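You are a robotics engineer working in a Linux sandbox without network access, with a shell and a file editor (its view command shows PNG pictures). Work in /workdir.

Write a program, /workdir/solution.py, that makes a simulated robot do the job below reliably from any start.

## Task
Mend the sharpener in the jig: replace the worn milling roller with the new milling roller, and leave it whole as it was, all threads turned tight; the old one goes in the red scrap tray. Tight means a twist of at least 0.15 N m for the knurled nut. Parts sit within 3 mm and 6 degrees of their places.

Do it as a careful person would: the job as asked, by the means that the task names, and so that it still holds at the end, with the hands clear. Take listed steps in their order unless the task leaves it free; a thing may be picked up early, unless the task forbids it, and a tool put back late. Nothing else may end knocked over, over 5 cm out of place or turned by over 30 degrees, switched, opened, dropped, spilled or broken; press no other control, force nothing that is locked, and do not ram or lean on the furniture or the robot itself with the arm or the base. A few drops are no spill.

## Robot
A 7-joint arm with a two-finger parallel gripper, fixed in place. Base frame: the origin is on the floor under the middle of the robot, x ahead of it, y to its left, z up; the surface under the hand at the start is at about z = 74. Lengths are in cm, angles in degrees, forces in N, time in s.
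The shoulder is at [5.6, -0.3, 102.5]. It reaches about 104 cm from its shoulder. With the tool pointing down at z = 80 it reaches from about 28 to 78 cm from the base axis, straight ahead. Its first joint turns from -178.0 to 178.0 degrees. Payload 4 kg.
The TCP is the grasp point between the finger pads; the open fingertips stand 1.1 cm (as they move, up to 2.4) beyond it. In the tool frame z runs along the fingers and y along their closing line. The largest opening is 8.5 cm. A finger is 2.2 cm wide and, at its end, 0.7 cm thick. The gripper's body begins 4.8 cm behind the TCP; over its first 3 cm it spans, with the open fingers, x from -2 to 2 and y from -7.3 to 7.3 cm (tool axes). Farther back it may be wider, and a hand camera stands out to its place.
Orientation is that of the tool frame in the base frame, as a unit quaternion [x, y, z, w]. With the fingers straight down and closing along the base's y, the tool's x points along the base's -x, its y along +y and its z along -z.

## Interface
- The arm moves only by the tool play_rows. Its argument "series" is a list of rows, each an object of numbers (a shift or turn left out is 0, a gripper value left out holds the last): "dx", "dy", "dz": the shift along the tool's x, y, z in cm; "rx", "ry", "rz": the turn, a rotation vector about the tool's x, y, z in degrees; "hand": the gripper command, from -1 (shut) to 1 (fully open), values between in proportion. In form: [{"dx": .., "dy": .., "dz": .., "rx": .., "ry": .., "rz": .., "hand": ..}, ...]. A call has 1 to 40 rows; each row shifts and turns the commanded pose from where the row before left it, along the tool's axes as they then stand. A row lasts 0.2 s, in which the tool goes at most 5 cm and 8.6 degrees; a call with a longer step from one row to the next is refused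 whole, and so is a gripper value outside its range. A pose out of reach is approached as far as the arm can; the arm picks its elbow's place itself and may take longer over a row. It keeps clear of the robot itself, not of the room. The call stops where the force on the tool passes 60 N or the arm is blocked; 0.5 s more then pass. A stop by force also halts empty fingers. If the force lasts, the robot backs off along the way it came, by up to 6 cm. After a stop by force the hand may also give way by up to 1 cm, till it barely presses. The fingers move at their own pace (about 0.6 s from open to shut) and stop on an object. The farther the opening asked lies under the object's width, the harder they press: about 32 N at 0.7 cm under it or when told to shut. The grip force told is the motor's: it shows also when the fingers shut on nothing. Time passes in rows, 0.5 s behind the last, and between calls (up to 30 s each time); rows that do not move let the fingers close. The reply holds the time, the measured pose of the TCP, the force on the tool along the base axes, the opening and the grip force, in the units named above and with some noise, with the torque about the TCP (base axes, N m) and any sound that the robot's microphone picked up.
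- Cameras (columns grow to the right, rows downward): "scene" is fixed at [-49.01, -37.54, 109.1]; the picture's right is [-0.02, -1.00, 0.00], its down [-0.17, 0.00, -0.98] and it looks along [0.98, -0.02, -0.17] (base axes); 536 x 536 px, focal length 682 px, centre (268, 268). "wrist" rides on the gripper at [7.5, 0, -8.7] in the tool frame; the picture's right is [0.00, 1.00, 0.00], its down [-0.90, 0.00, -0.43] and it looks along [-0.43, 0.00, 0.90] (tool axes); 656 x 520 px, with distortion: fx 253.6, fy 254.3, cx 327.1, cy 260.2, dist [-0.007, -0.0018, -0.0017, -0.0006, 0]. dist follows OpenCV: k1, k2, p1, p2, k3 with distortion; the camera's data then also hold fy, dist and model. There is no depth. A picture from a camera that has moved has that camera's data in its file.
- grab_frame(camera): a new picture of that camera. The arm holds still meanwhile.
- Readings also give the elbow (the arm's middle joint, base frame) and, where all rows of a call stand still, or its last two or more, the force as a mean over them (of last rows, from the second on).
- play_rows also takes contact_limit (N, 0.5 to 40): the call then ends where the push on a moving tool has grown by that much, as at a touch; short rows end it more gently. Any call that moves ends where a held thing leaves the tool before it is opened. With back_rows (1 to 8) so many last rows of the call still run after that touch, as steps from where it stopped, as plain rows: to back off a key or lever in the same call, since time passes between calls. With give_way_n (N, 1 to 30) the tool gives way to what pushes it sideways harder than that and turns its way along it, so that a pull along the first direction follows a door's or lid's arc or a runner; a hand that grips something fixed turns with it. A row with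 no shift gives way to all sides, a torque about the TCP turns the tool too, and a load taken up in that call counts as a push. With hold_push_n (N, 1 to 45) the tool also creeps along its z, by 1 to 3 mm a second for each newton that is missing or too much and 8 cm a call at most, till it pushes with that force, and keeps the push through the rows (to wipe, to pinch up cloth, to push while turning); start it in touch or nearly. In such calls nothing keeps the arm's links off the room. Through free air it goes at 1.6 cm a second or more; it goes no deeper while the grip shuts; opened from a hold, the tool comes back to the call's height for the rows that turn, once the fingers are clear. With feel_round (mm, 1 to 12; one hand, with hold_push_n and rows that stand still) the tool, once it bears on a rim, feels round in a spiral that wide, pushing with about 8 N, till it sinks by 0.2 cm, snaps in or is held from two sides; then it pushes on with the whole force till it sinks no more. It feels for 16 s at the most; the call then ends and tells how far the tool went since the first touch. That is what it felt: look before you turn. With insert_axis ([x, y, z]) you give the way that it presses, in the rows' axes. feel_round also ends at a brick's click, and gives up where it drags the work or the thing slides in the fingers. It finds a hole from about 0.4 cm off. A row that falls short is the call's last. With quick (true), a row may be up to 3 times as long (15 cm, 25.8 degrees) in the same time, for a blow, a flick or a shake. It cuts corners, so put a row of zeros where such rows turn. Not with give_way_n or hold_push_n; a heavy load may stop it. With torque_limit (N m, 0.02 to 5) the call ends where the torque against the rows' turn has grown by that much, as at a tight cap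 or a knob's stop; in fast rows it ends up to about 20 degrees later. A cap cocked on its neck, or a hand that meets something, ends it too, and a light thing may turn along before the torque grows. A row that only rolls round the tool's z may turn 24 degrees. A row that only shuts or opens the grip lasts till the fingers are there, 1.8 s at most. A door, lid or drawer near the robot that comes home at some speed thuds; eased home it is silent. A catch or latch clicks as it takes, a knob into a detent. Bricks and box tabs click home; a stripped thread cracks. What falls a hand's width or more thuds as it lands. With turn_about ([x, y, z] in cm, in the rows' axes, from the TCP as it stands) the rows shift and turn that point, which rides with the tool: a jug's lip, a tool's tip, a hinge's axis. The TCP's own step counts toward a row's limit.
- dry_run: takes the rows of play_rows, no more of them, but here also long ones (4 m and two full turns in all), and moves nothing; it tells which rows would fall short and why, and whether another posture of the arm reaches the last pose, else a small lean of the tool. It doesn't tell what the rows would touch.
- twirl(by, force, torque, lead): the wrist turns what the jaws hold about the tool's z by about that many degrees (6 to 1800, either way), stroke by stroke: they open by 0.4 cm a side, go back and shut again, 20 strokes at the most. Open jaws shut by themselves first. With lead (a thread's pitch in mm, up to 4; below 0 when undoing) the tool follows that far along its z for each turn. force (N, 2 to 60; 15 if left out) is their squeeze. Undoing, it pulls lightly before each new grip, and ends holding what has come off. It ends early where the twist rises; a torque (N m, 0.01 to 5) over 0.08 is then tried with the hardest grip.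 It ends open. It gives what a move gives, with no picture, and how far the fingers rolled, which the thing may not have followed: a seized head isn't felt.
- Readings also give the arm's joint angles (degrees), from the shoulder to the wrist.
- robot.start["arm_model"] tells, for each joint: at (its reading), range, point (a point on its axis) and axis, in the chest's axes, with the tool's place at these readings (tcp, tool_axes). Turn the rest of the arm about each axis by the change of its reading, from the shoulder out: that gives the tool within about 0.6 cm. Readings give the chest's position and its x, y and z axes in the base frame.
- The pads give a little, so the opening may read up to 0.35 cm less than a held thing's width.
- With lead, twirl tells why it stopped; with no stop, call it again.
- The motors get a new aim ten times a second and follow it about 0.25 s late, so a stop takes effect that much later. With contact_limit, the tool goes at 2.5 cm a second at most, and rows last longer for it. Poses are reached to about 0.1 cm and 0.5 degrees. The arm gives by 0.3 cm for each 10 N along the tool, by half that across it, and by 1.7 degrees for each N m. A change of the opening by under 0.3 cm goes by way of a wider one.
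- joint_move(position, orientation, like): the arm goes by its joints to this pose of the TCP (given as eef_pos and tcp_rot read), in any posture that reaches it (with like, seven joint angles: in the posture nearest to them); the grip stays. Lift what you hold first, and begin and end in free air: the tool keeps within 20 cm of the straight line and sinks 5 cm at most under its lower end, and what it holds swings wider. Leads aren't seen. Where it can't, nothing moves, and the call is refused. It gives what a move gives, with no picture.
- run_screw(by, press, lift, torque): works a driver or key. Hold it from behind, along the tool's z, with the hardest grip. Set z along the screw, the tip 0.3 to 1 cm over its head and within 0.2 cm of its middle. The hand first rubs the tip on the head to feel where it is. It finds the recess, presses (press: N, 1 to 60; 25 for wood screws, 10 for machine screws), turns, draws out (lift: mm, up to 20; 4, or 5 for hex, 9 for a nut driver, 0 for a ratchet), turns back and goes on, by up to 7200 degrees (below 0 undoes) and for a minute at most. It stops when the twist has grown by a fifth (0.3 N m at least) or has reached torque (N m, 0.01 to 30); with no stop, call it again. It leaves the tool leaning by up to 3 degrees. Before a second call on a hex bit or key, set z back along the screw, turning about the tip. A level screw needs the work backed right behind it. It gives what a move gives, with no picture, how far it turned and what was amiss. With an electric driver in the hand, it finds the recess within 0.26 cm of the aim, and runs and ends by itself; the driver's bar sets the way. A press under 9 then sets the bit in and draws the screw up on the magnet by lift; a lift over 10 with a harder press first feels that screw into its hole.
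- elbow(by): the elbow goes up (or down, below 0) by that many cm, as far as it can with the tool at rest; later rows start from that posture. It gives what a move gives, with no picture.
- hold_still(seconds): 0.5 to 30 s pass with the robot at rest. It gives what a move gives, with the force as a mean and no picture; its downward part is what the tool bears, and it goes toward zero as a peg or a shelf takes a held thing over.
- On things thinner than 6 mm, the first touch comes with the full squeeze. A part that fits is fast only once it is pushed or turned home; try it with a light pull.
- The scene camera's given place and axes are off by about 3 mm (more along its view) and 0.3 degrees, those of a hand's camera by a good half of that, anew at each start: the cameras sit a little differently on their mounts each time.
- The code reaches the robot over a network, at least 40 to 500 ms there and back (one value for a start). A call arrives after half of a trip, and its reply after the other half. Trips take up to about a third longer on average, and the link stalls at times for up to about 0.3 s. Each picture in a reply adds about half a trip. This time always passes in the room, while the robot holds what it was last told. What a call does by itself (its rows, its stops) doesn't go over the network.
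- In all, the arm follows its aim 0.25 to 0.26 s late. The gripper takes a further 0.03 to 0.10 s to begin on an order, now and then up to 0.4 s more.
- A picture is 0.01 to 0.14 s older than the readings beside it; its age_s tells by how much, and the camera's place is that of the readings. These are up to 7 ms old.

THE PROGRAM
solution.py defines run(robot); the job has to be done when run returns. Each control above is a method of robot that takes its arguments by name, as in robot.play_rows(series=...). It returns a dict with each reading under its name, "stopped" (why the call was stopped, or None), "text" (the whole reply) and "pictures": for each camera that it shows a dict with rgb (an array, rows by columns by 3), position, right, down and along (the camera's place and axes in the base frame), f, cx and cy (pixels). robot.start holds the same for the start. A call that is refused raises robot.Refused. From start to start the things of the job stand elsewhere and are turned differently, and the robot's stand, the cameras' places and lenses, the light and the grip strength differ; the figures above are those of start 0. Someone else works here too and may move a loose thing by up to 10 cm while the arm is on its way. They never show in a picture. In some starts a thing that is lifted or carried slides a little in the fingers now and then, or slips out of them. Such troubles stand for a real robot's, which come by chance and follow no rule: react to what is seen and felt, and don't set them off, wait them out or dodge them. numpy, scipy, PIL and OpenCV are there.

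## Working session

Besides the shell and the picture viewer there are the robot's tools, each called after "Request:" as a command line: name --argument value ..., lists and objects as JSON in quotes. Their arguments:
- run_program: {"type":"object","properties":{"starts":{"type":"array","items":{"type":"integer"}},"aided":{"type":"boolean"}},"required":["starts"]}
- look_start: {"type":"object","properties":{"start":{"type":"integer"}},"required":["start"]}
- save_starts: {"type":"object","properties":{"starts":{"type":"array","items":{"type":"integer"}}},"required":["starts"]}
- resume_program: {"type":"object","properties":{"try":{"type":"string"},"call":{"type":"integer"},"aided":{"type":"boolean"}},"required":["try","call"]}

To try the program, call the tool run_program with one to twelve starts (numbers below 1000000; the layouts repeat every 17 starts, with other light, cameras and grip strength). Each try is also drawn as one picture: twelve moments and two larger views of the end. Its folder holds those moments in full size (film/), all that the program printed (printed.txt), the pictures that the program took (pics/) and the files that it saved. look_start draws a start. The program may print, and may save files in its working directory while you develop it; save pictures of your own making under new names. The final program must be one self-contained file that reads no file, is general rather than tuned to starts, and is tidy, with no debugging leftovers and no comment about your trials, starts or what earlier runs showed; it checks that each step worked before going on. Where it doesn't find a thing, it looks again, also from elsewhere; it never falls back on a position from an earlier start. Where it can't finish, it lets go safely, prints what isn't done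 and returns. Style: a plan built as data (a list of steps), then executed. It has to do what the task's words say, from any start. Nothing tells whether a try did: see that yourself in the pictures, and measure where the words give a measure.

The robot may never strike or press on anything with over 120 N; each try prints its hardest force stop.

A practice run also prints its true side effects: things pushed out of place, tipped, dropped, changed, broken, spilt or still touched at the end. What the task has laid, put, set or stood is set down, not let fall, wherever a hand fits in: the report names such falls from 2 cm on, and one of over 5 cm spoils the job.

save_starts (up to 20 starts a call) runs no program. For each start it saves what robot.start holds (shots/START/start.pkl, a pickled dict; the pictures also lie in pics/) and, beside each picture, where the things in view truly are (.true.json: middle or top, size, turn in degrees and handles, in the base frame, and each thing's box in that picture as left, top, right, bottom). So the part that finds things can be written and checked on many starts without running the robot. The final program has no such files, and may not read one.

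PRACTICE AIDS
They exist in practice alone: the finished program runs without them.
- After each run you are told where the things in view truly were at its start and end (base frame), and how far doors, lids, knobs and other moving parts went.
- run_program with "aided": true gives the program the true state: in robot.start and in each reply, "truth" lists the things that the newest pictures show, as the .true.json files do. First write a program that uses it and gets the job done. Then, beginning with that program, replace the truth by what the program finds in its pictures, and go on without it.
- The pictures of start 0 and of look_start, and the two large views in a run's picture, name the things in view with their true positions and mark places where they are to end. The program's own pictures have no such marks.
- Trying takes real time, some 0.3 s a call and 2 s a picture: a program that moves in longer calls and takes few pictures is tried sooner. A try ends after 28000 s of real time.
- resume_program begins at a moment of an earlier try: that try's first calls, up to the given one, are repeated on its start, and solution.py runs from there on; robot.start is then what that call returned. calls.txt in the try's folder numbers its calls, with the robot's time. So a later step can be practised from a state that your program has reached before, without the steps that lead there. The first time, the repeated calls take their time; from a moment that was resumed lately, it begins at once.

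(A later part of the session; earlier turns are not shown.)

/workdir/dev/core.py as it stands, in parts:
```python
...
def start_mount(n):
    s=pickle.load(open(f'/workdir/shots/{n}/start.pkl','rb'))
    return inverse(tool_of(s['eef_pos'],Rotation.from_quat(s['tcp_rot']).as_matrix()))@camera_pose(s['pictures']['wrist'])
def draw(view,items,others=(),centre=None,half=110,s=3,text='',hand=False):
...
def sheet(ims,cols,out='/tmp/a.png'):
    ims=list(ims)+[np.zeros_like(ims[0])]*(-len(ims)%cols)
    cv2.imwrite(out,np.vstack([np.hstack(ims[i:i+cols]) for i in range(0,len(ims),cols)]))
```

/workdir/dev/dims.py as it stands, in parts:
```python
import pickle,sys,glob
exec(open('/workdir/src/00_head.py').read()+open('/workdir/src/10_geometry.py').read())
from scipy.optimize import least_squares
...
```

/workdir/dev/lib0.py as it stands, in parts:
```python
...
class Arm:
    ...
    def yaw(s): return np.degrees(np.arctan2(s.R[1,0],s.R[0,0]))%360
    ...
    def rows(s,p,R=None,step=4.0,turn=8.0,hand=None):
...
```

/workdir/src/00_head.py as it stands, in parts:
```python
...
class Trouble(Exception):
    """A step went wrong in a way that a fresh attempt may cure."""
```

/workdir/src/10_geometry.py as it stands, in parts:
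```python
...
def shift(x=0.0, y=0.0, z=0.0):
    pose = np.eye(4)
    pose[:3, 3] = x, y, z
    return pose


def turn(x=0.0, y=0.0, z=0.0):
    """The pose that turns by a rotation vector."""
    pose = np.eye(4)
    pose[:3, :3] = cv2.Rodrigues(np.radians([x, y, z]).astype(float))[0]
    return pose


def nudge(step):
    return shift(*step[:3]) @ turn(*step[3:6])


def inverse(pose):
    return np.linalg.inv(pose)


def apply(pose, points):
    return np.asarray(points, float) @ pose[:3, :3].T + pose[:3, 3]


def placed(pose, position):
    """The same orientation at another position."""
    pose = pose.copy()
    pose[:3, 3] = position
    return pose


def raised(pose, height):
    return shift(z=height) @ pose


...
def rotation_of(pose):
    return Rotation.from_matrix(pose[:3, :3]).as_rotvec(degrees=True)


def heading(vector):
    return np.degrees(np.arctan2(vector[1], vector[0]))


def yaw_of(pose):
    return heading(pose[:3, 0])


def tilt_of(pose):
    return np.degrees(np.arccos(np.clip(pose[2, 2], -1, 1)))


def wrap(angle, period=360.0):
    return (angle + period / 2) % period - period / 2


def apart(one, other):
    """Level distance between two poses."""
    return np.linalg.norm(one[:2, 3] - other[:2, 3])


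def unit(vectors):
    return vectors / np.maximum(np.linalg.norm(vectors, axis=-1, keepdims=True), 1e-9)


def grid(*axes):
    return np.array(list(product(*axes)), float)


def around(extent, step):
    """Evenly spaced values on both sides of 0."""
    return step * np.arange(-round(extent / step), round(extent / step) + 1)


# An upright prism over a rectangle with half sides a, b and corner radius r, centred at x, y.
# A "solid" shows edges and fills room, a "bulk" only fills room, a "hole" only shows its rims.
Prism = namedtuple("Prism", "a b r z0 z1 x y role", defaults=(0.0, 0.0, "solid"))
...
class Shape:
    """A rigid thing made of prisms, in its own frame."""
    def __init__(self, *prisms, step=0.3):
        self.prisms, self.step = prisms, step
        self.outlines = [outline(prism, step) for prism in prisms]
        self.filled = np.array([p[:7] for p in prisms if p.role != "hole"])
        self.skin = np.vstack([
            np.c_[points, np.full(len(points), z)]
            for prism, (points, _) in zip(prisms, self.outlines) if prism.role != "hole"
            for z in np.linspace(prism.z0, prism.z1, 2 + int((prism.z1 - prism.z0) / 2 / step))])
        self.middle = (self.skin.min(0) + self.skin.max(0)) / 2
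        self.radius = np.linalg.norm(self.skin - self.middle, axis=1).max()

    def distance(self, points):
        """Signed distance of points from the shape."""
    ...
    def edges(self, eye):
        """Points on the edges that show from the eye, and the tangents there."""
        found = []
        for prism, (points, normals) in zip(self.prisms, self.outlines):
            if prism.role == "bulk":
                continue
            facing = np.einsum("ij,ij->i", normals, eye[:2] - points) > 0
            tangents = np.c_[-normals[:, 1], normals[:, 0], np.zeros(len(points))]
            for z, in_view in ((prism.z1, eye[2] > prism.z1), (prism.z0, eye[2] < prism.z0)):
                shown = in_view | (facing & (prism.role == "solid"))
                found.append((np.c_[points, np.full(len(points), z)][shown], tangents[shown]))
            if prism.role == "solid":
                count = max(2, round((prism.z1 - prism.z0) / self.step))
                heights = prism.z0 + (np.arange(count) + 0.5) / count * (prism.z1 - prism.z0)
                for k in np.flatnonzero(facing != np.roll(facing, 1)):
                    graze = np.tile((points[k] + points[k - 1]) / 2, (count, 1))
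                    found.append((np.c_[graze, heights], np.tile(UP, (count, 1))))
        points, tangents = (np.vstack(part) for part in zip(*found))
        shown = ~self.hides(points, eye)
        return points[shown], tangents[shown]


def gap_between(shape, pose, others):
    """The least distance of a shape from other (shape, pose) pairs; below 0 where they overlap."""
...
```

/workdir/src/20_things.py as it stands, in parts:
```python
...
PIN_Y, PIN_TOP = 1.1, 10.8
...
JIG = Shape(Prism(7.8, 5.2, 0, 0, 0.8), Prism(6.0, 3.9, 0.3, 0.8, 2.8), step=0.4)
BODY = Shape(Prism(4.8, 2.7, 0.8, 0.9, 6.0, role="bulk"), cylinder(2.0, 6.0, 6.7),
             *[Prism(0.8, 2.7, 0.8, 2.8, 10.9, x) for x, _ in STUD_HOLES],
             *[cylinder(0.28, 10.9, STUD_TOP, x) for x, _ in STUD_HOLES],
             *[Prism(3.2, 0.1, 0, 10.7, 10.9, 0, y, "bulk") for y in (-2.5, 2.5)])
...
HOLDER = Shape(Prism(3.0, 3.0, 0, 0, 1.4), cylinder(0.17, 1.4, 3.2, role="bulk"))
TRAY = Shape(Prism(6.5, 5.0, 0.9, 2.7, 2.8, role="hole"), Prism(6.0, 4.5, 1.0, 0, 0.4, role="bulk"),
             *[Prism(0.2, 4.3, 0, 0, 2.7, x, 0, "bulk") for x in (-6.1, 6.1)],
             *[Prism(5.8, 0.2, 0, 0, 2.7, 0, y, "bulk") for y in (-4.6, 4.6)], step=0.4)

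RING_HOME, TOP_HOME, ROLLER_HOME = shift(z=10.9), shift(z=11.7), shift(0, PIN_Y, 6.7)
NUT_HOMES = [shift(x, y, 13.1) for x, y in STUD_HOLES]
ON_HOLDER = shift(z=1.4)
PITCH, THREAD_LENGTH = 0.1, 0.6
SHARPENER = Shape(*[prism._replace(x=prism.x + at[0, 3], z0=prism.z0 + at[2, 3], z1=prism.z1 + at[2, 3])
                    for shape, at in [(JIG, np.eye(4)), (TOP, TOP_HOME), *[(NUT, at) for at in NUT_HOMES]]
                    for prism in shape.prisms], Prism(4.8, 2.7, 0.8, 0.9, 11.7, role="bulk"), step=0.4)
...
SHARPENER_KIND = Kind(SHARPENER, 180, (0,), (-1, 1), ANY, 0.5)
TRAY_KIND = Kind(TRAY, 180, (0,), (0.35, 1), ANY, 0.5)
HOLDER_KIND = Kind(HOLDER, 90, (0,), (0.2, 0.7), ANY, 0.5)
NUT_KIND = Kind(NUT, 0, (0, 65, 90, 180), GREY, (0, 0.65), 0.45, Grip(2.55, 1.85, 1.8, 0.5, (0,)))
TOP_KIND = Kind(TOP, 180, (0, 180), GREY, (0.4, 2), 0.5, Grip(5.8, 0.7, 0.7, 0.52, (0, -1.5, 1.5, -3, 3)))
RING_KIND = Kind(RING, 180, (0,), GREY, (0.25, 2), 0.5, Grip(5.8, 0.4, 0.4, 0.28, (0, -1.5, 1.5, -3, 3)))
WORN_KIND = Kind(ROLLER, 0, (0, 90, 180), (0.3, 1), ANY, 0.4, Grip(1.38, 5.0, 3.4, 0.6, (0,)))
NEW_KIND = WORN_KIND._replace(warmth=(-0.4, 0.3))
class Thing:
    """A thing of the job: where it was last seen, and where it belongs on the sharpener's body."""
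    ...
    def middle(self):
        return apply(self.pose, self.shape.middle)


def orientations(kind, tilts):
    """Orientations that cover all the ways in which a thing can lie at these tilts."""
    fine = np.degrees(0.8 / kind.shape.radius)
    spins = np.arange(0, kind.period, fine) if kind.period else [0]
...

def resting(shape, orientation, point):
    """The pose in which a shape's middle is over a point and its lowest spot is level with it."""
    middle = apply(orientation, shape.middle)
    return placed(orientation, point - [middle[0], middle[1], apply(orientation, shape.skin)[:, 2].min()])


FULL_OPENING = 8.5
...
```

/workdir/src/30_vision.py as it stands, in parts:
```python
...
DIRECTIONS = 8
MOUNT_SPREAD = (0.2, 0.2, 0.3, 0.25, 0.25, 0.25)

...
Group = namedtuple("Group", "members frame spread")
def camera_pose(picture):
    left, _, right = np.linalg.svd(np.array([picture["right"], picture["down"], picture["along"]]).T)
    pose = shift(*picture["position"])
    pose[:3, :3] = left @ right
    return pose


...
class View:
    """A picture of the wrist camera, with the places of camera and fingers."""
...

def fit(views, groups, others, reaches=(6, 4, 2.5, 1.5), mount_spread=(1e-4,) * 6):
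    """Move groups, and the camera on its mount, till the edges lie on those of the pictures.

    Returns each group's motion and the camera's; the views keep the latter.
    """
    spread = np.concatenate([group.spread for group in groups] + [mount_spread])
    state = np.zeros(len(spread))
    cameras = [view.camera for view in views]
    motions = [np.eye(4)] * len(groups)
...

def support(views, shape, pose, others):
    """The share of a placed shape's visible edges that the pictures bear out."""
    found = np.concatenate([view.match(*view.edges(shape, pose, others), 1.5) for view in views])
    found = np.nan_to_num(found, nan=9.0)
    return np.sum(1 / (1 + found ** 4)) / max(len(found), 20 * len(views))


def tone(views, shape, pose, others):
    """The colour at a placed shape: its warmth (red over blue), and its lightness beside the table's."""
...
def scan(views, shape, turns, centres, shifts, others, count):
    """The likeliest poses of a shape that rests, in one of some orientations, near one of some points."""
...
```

View /tmp/a.png

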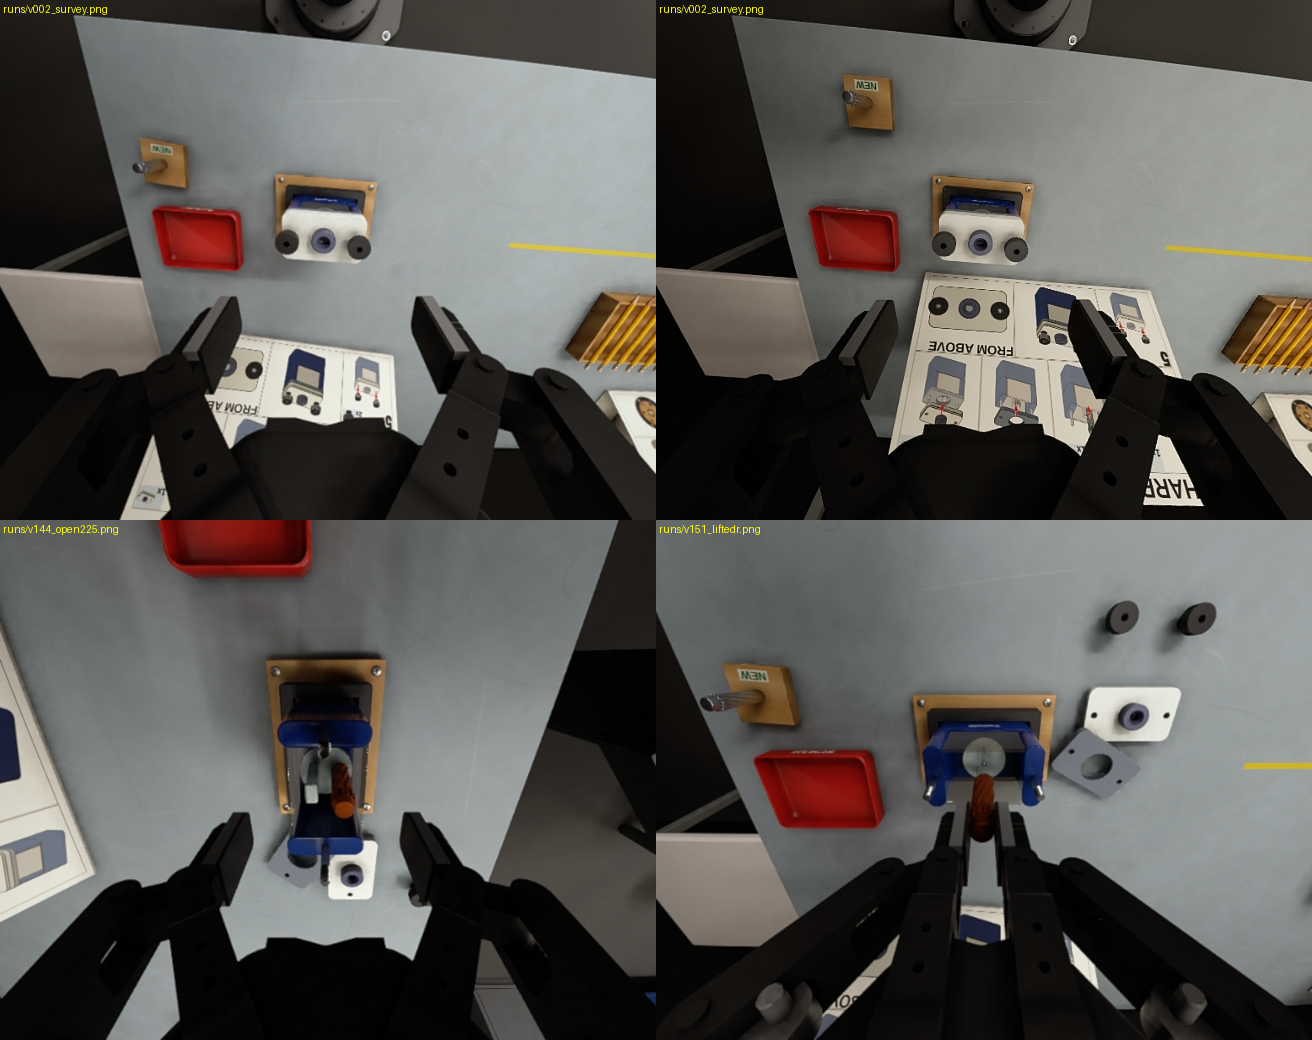

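```bash
cd /workdir && cat > src/40_arm.py <<'EOF'


# ---------------------------------------------------------------------------------------------
# The arm
# ---------------------------------------------------------------------------------------------

DOWN = turn(x=180)
ROW_KEYS = ("dx", "dy", "dz", "rx", "ry", "rz")
ROW_TURN, ROW_ROLL, CALL_ROWS = 8.0, 24.0, 40
FAST, LOADED, CAREFUL, SLOW = 4.0, 2.0, 0.4, 0.12     # cm for each row
TOUCH, BUMP = 3.0, 7.0                                # N
MOST_TWIST = 160
SQUEEZE = 1.0


def split(tool):
    """A tool's orientation as a lean from straight down (a rotation vector) and a yaw."""
    lean = unit(np.cross(-UP, tool[:3, 2])) * (180 - tilt_of(tool))
    return lean, yaw_of(turn(*-lean) @ tool)


def rows_along(poses):
    steps = [inverse(here) @ there for here, there in zip(poses, poses[1:])]
    return [dict(zip(ROW_KEYS, map(float, [*step[:3, 3], *rotation_of(step)]))) for step in steps]


class Arm:
    """The robot's arm, moved by poses. Its aim is the commanded pose, from which rows go on."""

    def __init__(self, robot):
        self.robot, self.reading = robot, robot.start
        self.aim = self.pose
        self.load = None
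        self.mount = inverse(self.pose) @ camera_pose(robot.start["pictures"]["wrist"])
        self.correction = np.eye(4)
        joints = robot.start["arm_model"]["point"] @ np.array(robot.start["chest axes"]) + robot.start["chest position"]
        self.base, self.shoulder, elbow, wrist = joints[[0, 1, 3, 5]]
        self.hand_length = np.linalg.norm(wrist - self.pose[:3, 3])
        self.span = np.linalg.norm(elbow - self.shoulder) + np.linalg.norm(wrist - elbow)

    @property
    def pose(self):
        pose = shift(*self.reading["eef_pos"])
        pose[:3, :3] = Rotation.from_quat(self.reading["tcp_rot"]).as_matrix()
        return pose

    @property
    def opening(self):
        return self.reading["width"]

    @property
    def last_joint(self):
        return self.reading["joint angles"][-1]

    def wrist(self, tool):
        return tool[:3, 3] - self.hand_length * tool[:3, 2]

    def bearing(self, point):
        return heading(point - self.base)

    def twist(self, tool):
        """How far the camera's side of the tool is turned from facing outward: about the last joint's angle."""
        return wrap(split(tool)[1] - self.bearing(self.wrist(tool)))

    def reaches(self, tool):
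        stretch = np.linalg.norm(self.wrist(tool) - self.shoulder) / self.span
        return 0.52 < stretch < 0.985 and abs(self.twist(tool)) < MOST_TWIST

    def strain(self, tool):
        """A cost that prefers the tool upright, with wrist and camera on the robot's side."""
        outward = unit((tool[:3, 3] - self.base) * [1, 1, 0])
        return ((180 - tilt_of(tool)) ** 2 / 30 + 60 * max(0, -tool[:3, 2] @ outward)
                + abs(abs(self.twist(tool)) - 135) / 30)

    def path(self, start, goal, step):
        """Poses along the straight way to a goal, turning the way round that the last joint allows."""
        (lean, yaw), (final_lean, final_yaw) = split(start), split(goal)
        swing = wrap(final_yaw - yaw)
        if abs(swing) > 10:
            swing = self.twist(goal) - self.twist(start)
            swing += wrap(self.bearing(self.wrist(goal)) - self.bearing(self.wrist(start)))
        way = goal[:3, 3] - start[:3, 3]
        turning = np.hypot(swing, np.linalg.norm(final_lean - lean))
        count = 1 + int(max(np.linalg.norm(way) / step, turning / ROW_TURN))
        return [placed(turn(*lean + share * (final_lean - lean)) @ turn(z=yaw + share * swing) @ DOWN,
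                       start[:3, 3] + share * way) for share in np.linspace(0, 1, count + 1)]

    def play(self, rows, **limits):
        """Play rows; tells whether one of the limits ended them."""
        for first in range(0, len(rows), CALL_ROWS):
            self.reading = self.robot.play_rows(series=rows[first:first + CALL_ROWS], **limits)
            if self.reading["stopped"]:
                self.aim = self.pose
                break
        stopped = self.reading["stopped"] or ""
        if self.load and ("left the tool" in stopped or self.opening < self.load - 0.65 * SQUEEZE):
            self.load = None
            raise Trouble("the part slipped out of the fingers")
        if stopped and not limits:
            raise Trouble(f"the arm was stopped: {stopped}")
        return bool(stopped)

    def follow(self, poses, **limits):
        self.aim = poses[-1]
        return self.play(rows_along(poses), **limits)

    def move(self, goal, step=FAST):
        self.follow(self.path(self.aim, goal, min(step, LOADED) if self.load else step))

    def feel(self, goal, step, force):
        """Go toward a pose till the push on the tool grows by a force; tells whether it did."""
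        poses = self.path(self.aim, goal, step)
        touched = self.follow(poses, contact_limit=force)
        if touched:
            way = unit(goal[:3, 3] - poses[0][:3, 3])
            nearest = min(poses, key=lambda pose: np.linalg.norm(pose[:3, 3] - self.pose[:3, 3]))
            self.aim = shift(*way * (way @ (self.pose - nearest)[:3, 3])) @ nearest
        return touched

    def pause(self, then=()):
        """Go on through some poses and stand still; gives the mean force on the tool."""
        poses = [self.aim, *then]
        self.follow(poses + poses[-1:] * 3)
        return np.array(self.reading["mean force"])

    def settle(self, goal):
        """Come to rest at a pose in free air, taking up what the arm falls short of it."""
        for _ in range(4):
            self.pause(self.path(self.aim, goal, CAREFUL)[1:])
            error = inverse(self.aim) @ self.pose
            if np.linalg.norm(error[:3, 3]) < 0.06 and np.linalg.norm(rotation_of(error)) < 0.35:
                return
            self.aim = self.aim @ nudge(0.7 * np.r_[error[:3, 3], rotation_of(error)])
        if np.linalg.norm(error[:3, 3]) > 0.5:
            raise Trouble("the arm doesn't get to its place")

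    def lower(self, goal):
        """Go gently down to a pose, or till something bears the tool; tells whether something does."""
        free = self.pause()[2]
        while self.feel(goal, SLOW, TOUCH):
            if self.pause([raised(self.aim, -SLOW)])[2] - free > 0.8 * TOUCH:
                return True
            if self.aim[2, 3] < goal[2, 3]:
                break
        return self.pause()[2] - free > 0.8 * TOUCH

    def roll(self, angle, lead=0.0, step=ROW_ROLL, **limits):
        """Turn the upright tool anticlockwise as seen from above, rising by the lead for each turn."""
        angles = np.linspace(0, angle, 1 + int(np.ceil(abs(angle) / step)) + (angle == 0))
        return self.follow([self.aim @ shift(z=-lead * at / 360) @ turn(z=-at) for at in angles], **limits)

    def open(self, opening):
        self.load = None
        self.play([{"hand": float(np.clip(2 * opening / FULL_OPENING - 1, -1, 1))}])

    def close_on(self, width):
        self.open(width - SQUEEZE)
        if abs(self.opening - width + 0.1) > 0.45:
            raise Trouble("the fingers didn't close on the part")

    def look(self):
        picture = self.robot.grab_frame(camera="wrist")["pictures"]["wrist"]
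        return View(picture, self.mount, self.correction, self.opening)
EOF
python - <<'EOF'
import re
p='/workdir/src/20_things.py'; s=open(p).read()
a=s.index('TRAY = Shape('); b=s.index('RING_HOME, TOP_HOME')
s=s[:a]+'''TRAY = Shape(Prism(6.2, 4.7, 0.9, 2.7, 2.8, role="hole"), Prism(5.8, 4.3, 1.0, 0, 0.4, role="bulk"),
             *[Prism(0.2, 4.0, 0, 0, 2.65, x, 0, "bulk") for x in (-5.9, 5.9)],
             *[Prism(5.5, 0.2, 0, 0, 2.65, 0, y, "bulk") for y in (-4.4, 4.4)], step=0.4)

'''+s[b:]
open(p,'w').write(s)
EOF
cat > dev/t3.py <<'EOF'
exec(open('/workdir/dev/core.py').read())
ims=[]
for n in (0,3,5):
    S=pickle.load(open(f'/workdir/runs/006_start{n}/shots.pkl','rb')); M=start_mount(n)
    vs=[View(s['pic'],M,np.eye(4),s['width']) for s in S[:7]]; T={t['name']:t for t in S[0]['truth']}
    B=shift(*T['sharpener top']['centre'][:2],74)@turn(z=-135)
    (m,),C=fit(vs[:5],[Group([(SHARPENER,B)],B,(.3,.3,1e-3,1e-3,1e-3,2))],[],mount_spread=MOUNT_SPREAD)
    vs=[View(s['pic'],M,C,s['width']) for s in S[:7]]
    P=m@B@shift(20,6,0)
    print(n,T['scrap tray'],P[:3,3])
    k=0
    for v in (vs[0],vs[5]):
        ims.append(draw(v,[(TRAY,P)],centre=P[:3,3],half=75,s=3.4))
sheet(ims,3)
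EOF
python dev/t3.py
```

```text
0 {'name': 'scrap tray', 'centre': [29.7, -56.6, 75.4], 'size': [13.0, 10.0, 2.8], 'yaw': -135.0, 'tilt': 0, 'foot_top_z': [74.0, 76.8]} [ 29.73 -56.57  74.  ]
3 {'name': 'scrap tray', 'centre': [22.6, -63.6, 75.4], 'size': [13.0, 10.0, 2.8], 'yaw': -135.0, 'tilt': 0, 'foot_top_z': [74.0, 76.8]} [ 22.67 -63.58  74.  ]
5 {'name': 'scrap tray', 'centre': [33.2, -60.1, 75.4], 'size': [13.0, 10.0, 2.8], 'yaw': -135.0, 'tilt': 0, 'foot_top_z': [74.0, 76.8]} [ 33.25 -60.08  74.  ]
```

View /tmp/a.png

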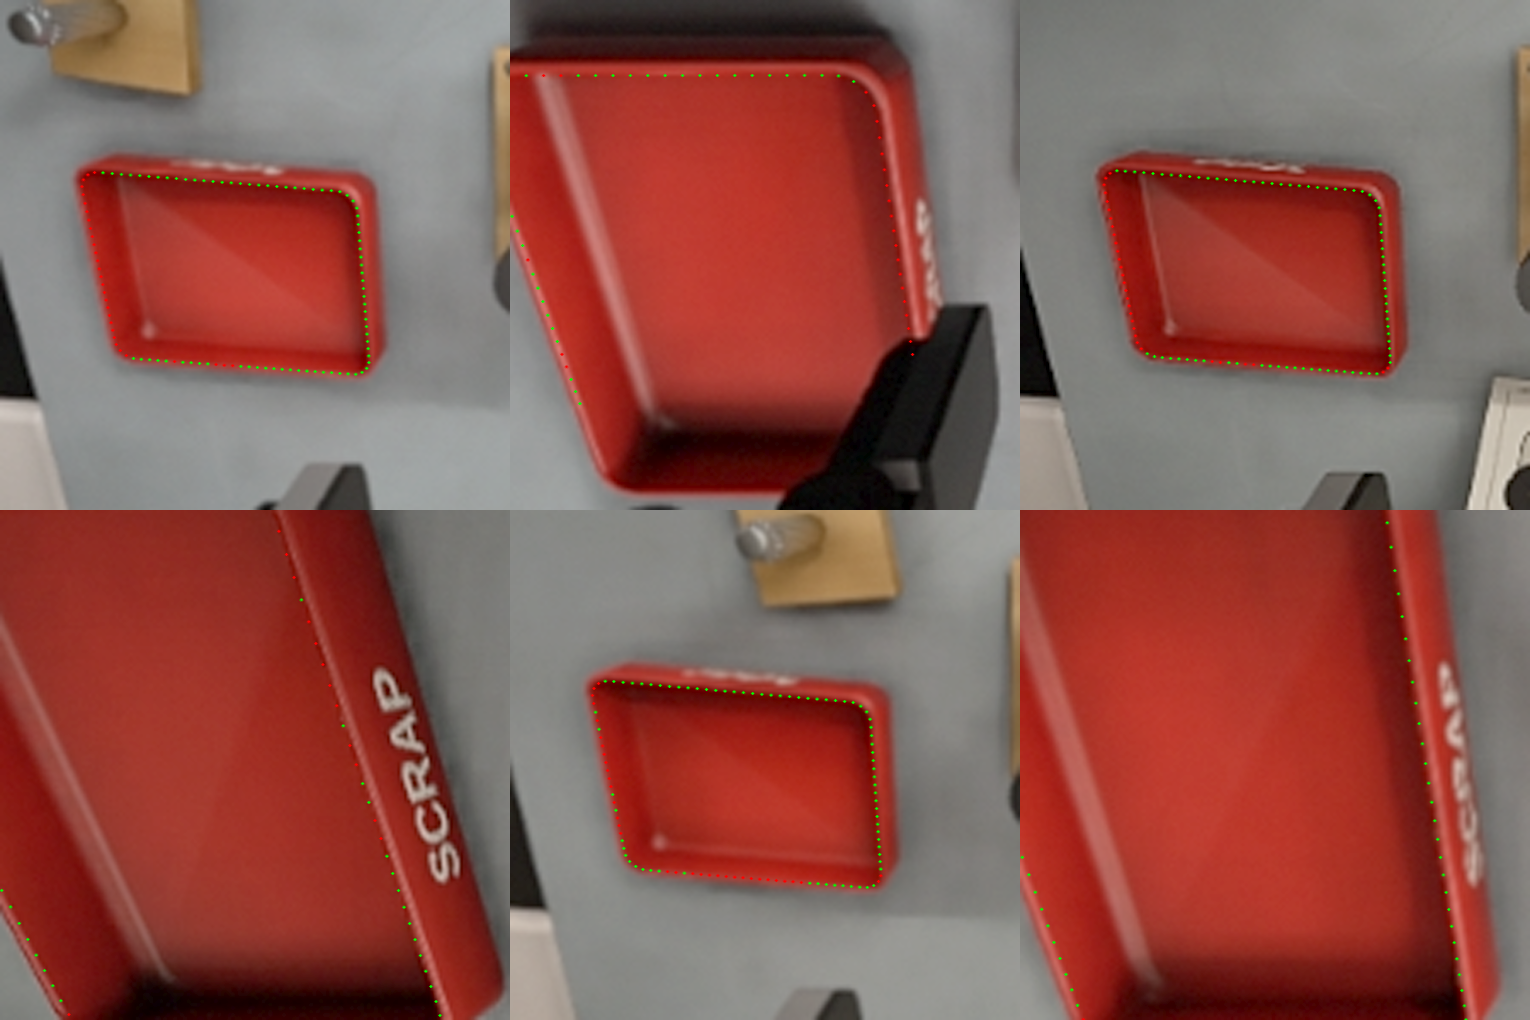

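```bash
cd /workdir && python - <<'EOF'
p='/workdir/src/20_things.py'; s=open(p).read()
a=s.index('TRAY = Shape('); b=s.index('RING_HOME, TOP_HOME')
s=s[:a]+'''TRAY = Shape(Prism(6.5, 5.0, 0.9, 0, 2.7, role="shell"), Prism(6.2, 4.7, 0.7, 0.4, 2.7, role="hole"),
             Prism(6.2, 4.7, 0.7, 0, 0.4, role="bulk"),
             *[Prism(0.14, 4.3, 0, 0, 2.7, x, 0, "bulk") for x in (-6.35, 6.35)],
             *[Prism(5.8, 0.14, 0, 0, 2.7, 0, y, "bulk") for y in (-4.85, 4.85)], step=0.4)

'''+s[b:]
open(p,'w').write(s)
p='/workdir/src/10_geometry.py'; s=open(p).read()
s=s.replace('''# A "solid" shows edges and fills room, a "bulk" only fills room, a "hole" only shows its rims.''',
'''# A "solid" shows edges and fills room, a "shell" only shows edges, a "bulk" only fills room, and
# a "hole" shows its rims.''')
s=s.replace('''if p.role != "hole"])''','''if p.role in ("solid", "bulk")])''')
s=s.replace('''in_view | (facing & (prism.role == "solid"))''','''in_view | (facing & (prism.role != "hole"))''')
s=s.replace('''            if prism.role == "solid":''','''            if prism.role != "hole":''')
open(p,'w').write(s)
EOF
cat > src/50_bench.py <<'EOF'


# ---------------------------------------------------------------------------------------------
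# The bench: where things are
# ---------------------------------------------------------------------------------------------

NOMINAL_TABLE = 74.0
TRAVEL_HEIGHT, OVERVIEW_HEIGHT = 20.0, 32.0
DEEPEST_VANTAGE = 8.0
SURE = 0.72
FREE_SPREAD = (0.4, 0.4, 0.4, 8, 8, 8)
LEVEL_SPREAD = (0.3, 0.3, 1e-3, 1e-3, 1e-3, 3)


class Bench:
    """The things on the table, and the ways of finding them."""

    def __init__(self, robot):
        self.arm = Arm(robot)
        self.table = NOMINAL_TABLE
        self.jig, self.body = Thing("jig", JIG_KIND), Thing("body", BODY_KIND, np.eye(4))
        self.tray, self.holder = Thing("scrap tray", TRAY_KIND), Thing("roller holder", HOLDER_KIND)
        self.things = {thing.name: thing for thing in (
            self.jig, self.body, self.tray, self.holder,
            Thing("first nut", NUT_KIND, NUT_HOMES[0]), Thing("second nut", NUT_KIND, NUT_HOMES[1]),
            Thing("top", TOP_KIND, TOP_HOME), Thing("ring gear", RING_KIND, RING_HOME),
            Thing("worn roller", WORN_KIND), Thing("new roller", NEW_KIND))}
        self.held = self.hold = self.overview = None

    def others(self, *things):
        """The placed shapes of all known things but these."""
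        if self.held:
            self.held.pose = self.arm.pose @ self.hold
        return [(thing.shape, thing.pose) for thing in self.things.values()
                if thing.pose is not None and thing not in things]

    def mount(self, part):
        part.pose, part.mounted = self.body.pose @ part.home, True

    def travel(self, goal):
        """Go to a pose by way of the free air over the things."""
        hang = max(self.arm.pose[2, 3] - self.held.lowest - 2.4, 0) if self.held else 0
        level = self.table + TRAVEL_HEIGHT + hang
        for pose in (self.arm.aim, goal):
            above = raised(pose, max(level - pose[2, 3], 0))
            if not np.allclose(above, self.arm.aim, atol=0.2):
                self.arm.move(above)

    def vantage(self, point, twist, height, back=3.0):
        """The upright tool at a height over the table with a point in view, drawn in to where it is safe."""
        home = placed(np.eye(4), self.arm.base) @ turn(z=self.arm.bearing(point)) @ shift(x=50)
        for share in np.linspace(0, 1, 21):
            spot = np.r_[(point + share * (home[:3, 3] - point))[:2], self.table + height]
            if self.jig.pose is not None:
                spot = spot - self.jig.pose[:3, 1] * max(apply(inverse(self.jig.pose), spot)[1] - DEEPEST_VANTAGE, 0)
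            tool = shift(*spot) @ turn(z=self.arm.bearing(spot) + twist) @ DOWN @ shift(x=-back)
            if self.arm.reaches(tool):
                return tool
        raise Trouble("there is no place to look from")

    def look_from(self, tool):
        self.travel(tool)
        self.arm.pause(self.arm.path(self.arm.aim, tool, FAST)[1:])
        return self.arm.look()

    def look_at(self, point):
        """Two views of a point, from either side."""
        height = TRAVEL_HEIGHT + (self.held.shape.radius if self.held else 0)
        twists = (70, -70) if self.arm.last_joint > 0 else (-70, 70)
        return [self.look_from(self.vantage(point, twist, height)) for twist in twists]

    def look_over(self, point):
        """A wide view round a point."""
        return self.look_from(self.vantage(point, np.copysign(150, self.arm.last_joint), OVERVIEW_HEIGHT, back=0))

    def examine(self, views, mount_spread=FIXED):
        """Fit the jig, and the body with all that is mounted on it, to the views."""
        teams = [[self.jig], [thing for thing in self.things.values() if thing.mounted]]
        groups = [Group([(thing.shape, thing.pose) for thing in team], team[0].pose, LEVEL_SPREAD) for team in teams]
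        motions, correction = fit(views, groups, self.others(*teams[0], *teams[1]), mount_spread=mount_spread)
        for team, motion in zip(teams, motions):
            for thing in team:
                thing.pose = motion @ thing.pose
        self.arm.correction = self.arm.correction @ correction
        if apart(self.jig.pose, self.body.pose) > 0.5:
            raise Trouble("the sharpener doesn't sit in its jig")

    def floors(self, pose):
        """The heights of the level surfaces on which a thing at this pose may stand."""
        yield self.table
        for base, reach, height in ((self.holder, 2.5, HOLDER_SEAT), (self.tray, 5.0, TRAY_FLOOR), (self.body, 2.0, CARRIER)):
            if base.pose is not None and apart(base.pose, pose) < reach:
                yield base.pose[2, 3] + height

    def refine(self, thing, views, pose, others):
        """A thing's pose as fitted to the views; if it is about upright on a level surface, then exactly so."""
        middle = shift(*thing.shape.middle)
        spread = FREE_SPREAD if thing.kind.grip and len(views) > 1 else LEVEL_SPREAD
        pose = fitted(views, thing.shape, pose, placed(np.eye(4), (pose @ middle)[:3, 3]), spread, others)
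        for floor in self.floors(pose):
            if tilt_of(pose) < np.degrees(0.3 / thing.shape.radius) and abs(pose[2, 3] - floor) < 0.35:
                pose = shift(*(pose @ middle)[:2, 3], floor) @ turn(z=yaw_of(pose))
                return fitted(views, thing.shape, pose, pose, LEVEL_SPREAD, others, reaches=(2.5, 1.5))
        return pose

    def rate(self, thing, views, guesses):
        """Refine guesses at a thing's pose; gives (support, pose) for the credible ones, the best first."""
        others, kind, rated = self.others(thing), thing.kind, []
        for guess in guesses:
            pose = self.refine(thing, views, guess, others)
            warmth, lightness = tone(views, thing.shape, pose, others)
            if kind.warmth[0] < warmth < kind.warmth[1] and kind.lightness[0] < lightness < kind.lightness[1]:
                gap, height = gap_between(thing.shape, pose, others), apply(pose, thing.shape.skin)[:, 2].min() - self.table
                if gap > -0.75 and height > -0.5 and min(gap, height) < 0.5:
                    rated.append((support(views, thing.shape, pose, others), pose))
        return sorted(rated, key=lambda pair: -pair[0])

    def recognise(self, thing, views, point, guesses=()):
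        """Seek a thing near a point, at any height and tilt if need be; tells whether it was found."""
        rated = self.rate(thing, views, guesses)
        if not rated or rated[0][0] < SURE:
            others = self.others(thing)
            flat = np.r_[point[:2], self.table]
            guesses = scan(views, thing.shape, orientations(thing.kind, thing.kind.rests), [flat],
                           grid(around(5, 0.33), around(5, 0.33), [0]), others, 4)
            heights = [apply(pose, shape.skin)[:, 2].max() for shape, pose in others
                       if shape.distance(apply(inverse(pose), [flat + UP * z for z in range(16)])).min() < 1 + thing.shape.radius]
            if thing.kind.grip and heights:
                guesses += scan(views, thing.shape, orientations(thing.kind, (0, 15, 30)),
                                [flat + UP * z for z in np.arange(1.6, max(heights) - self.table + 2, 3.6)],
                                grid(around(2.4, 0.4), around(2.4, 0.4), around(1.2, 0.6)), others, 6)
            rated = sorted(rated + self.rate(thing, views, guesses), key=lambda pair: -pair[0])
        if not rated or rated[0][0] < thing.kind.proof:
            return False
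        thing.pose = rated[0][1] if thing.pose is None else likest(thing.kind, rated[0][1], thing.pose)
        return True

    def search(self, thing, point):
        """Seek a thing all round a point, from one place after another."""
        outward = turn(z=self.arm.bearing(point))
        for offset in ((0, 0, 0), (-14, 0, 0), (0, 20, 0), (0, -20, 0), (-14, 35, 0)):
            view = self.look_over(point + apply(outward, offset))
            tiles = np.r_[view.tool[:2, 3], self.table] + grid(around(30, 12), around(30, 12), [0])
            guesses = scan([view], thing.shape, orientations(thing.kind, thing.kind.rests), tiles,
                           grid(around(6, 0.5), around(6, 0.5), [0]), self.others(thing), 10)
            for score, guess in self.rate(thing, [view], guesses)[:2]:
                middle = apply(guess, thing.shape.middle)
                if score > 0.8 * thing.kind.proof and self.recognise(thing, self.look_at(middle), middle, [guess]):
                    return
            if not any(offset) and thing.kind.grip:
                for base in (self.body, self.holder, self.tray):
                    if self.recognise(thing, self.look_at(base.middle), base.middle):
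                        return
        raise Trouble(f"the {thing.name} is nowhere to be seen")

    def locate(self, thing):
        """Look where a thing is now."""
        views = self.look_at(thing.middle)
        if apart(thing.pose, self.body.pose) < 6 and thing.mounted:
            self.examine(views)
        elif not self.recognise(thing, views, thing.middle, [thing.pose]):
            self.search(thing, thing.middle)
EOF
python - <<'EOF'
p='/workdir/src/30_vision.py'; s=open(p).read()
s=s.replace('''MOUNT_SPREAD = (0.2, 0.2, 0.3, 0.25, 0.25, 0.25)''','''MOUNT_SPREAD, FIXED = (0.2, 0.2, 0.3, 0.25, 0.25, 0.25), (1e-4,) * 6
REACHES = (6, 4, 2.5, 1.5)     # pixels within which edges are sought, round by round''')
s=s.replace("reaches=(6, 4, 2.5, 1.5), mount_spread=(1e-4,) * 6)","reaches=REACHES, mount_spread=FIXED)")
s=s.replace('''def support(views''','''def fitted(views, shape, pose, frame, spread, others, reaches=REACHES):
    """The pose of a single shape, fitted to the pictures."""
    return fit(views, [Group([(shape, pose)], frame, spread)], others, reaches)[0][0] @ pose


def support(views''')
open(p,'w').write(s)
p='/workdir/src/20_things.py'; s=open(p).read()
s=s.replace('''RING_HOME, TOP_HOME, ROLLER_HOME = shift(z=10.9), shift(z=11.7), shift(0, PIN_Y, 6.7)
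''','''CARRIER, HOLDER_SEAT, TRAY_FLOOR = 6.7, 1.4, 0.4
RING_HOME, TOP_HOME = shift(z=10.9), shift(z=11.7)
ROLLER_HOMES = [shift(0, y, CARRIER) for y in (-PIN_Y, PIN_Y)]
''').replace("ON_HOLDER = shift(z=1.4)\n","")
s=s.replace('''TRAY_KIND = ''','''JIG_KIND, BODY_KIND = SHARPENER_KIND._replace(shape=JIG), SHARPENER_KIND._replace(shape=BODY)
TRAY_KIND = ''')
s=s.replace('''        return apply(self.pose, self.shape.middle)
''','''        return apply(self.pose, self.shape.middle)

    @property
    def lowest(self):
        return apply(self.pose, self.shape.skin)[:, 2].min()
''')
s=s.replace('''def resting(shape''','''def likest(kind, pose, former):
    """Of the poses in which a thing looks the same, the one nearest to a former pose."""
    spin = yaw_of(inverse(pose) @ former)
    return pose @ turn(z=kind.period * round(spin / kind.period) if kind.period else 0)


def resting(shape''')
open(p,'w').write(s)
EOF
python dev/t3.py
```

```text
0 {'name': 'scrap tray', 'centre': [29.7, -56.6, 75.4], 'size': [13.0, 10.0, 2.8], 'yaw': -135.0, 'tilt': 0, 'foot_top_z': [74.0, 76.8]} [ 29.73 -56.57  74.  ]
3 {'name': 'scrap tray', 'centre': [22.6, -63.6, 75.4], 'size': [13.0, 10.0, 2.8], 'yaw': -135.0, 'tilt': 0, 'foot_top_z': [74.0, 76.8]} [ 22.67 -63.58  74.  ]
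5 {'name': 'scrap tray', 'centre': [33.2, -60.1, 75.4], 'size': [13.0, 10.0, 2.8], 'yaw': -135.0, 'tilt': 0, 'foot_top_z': [74.0, 76.8]} [ 33.25 -60.08  74.  ]
```

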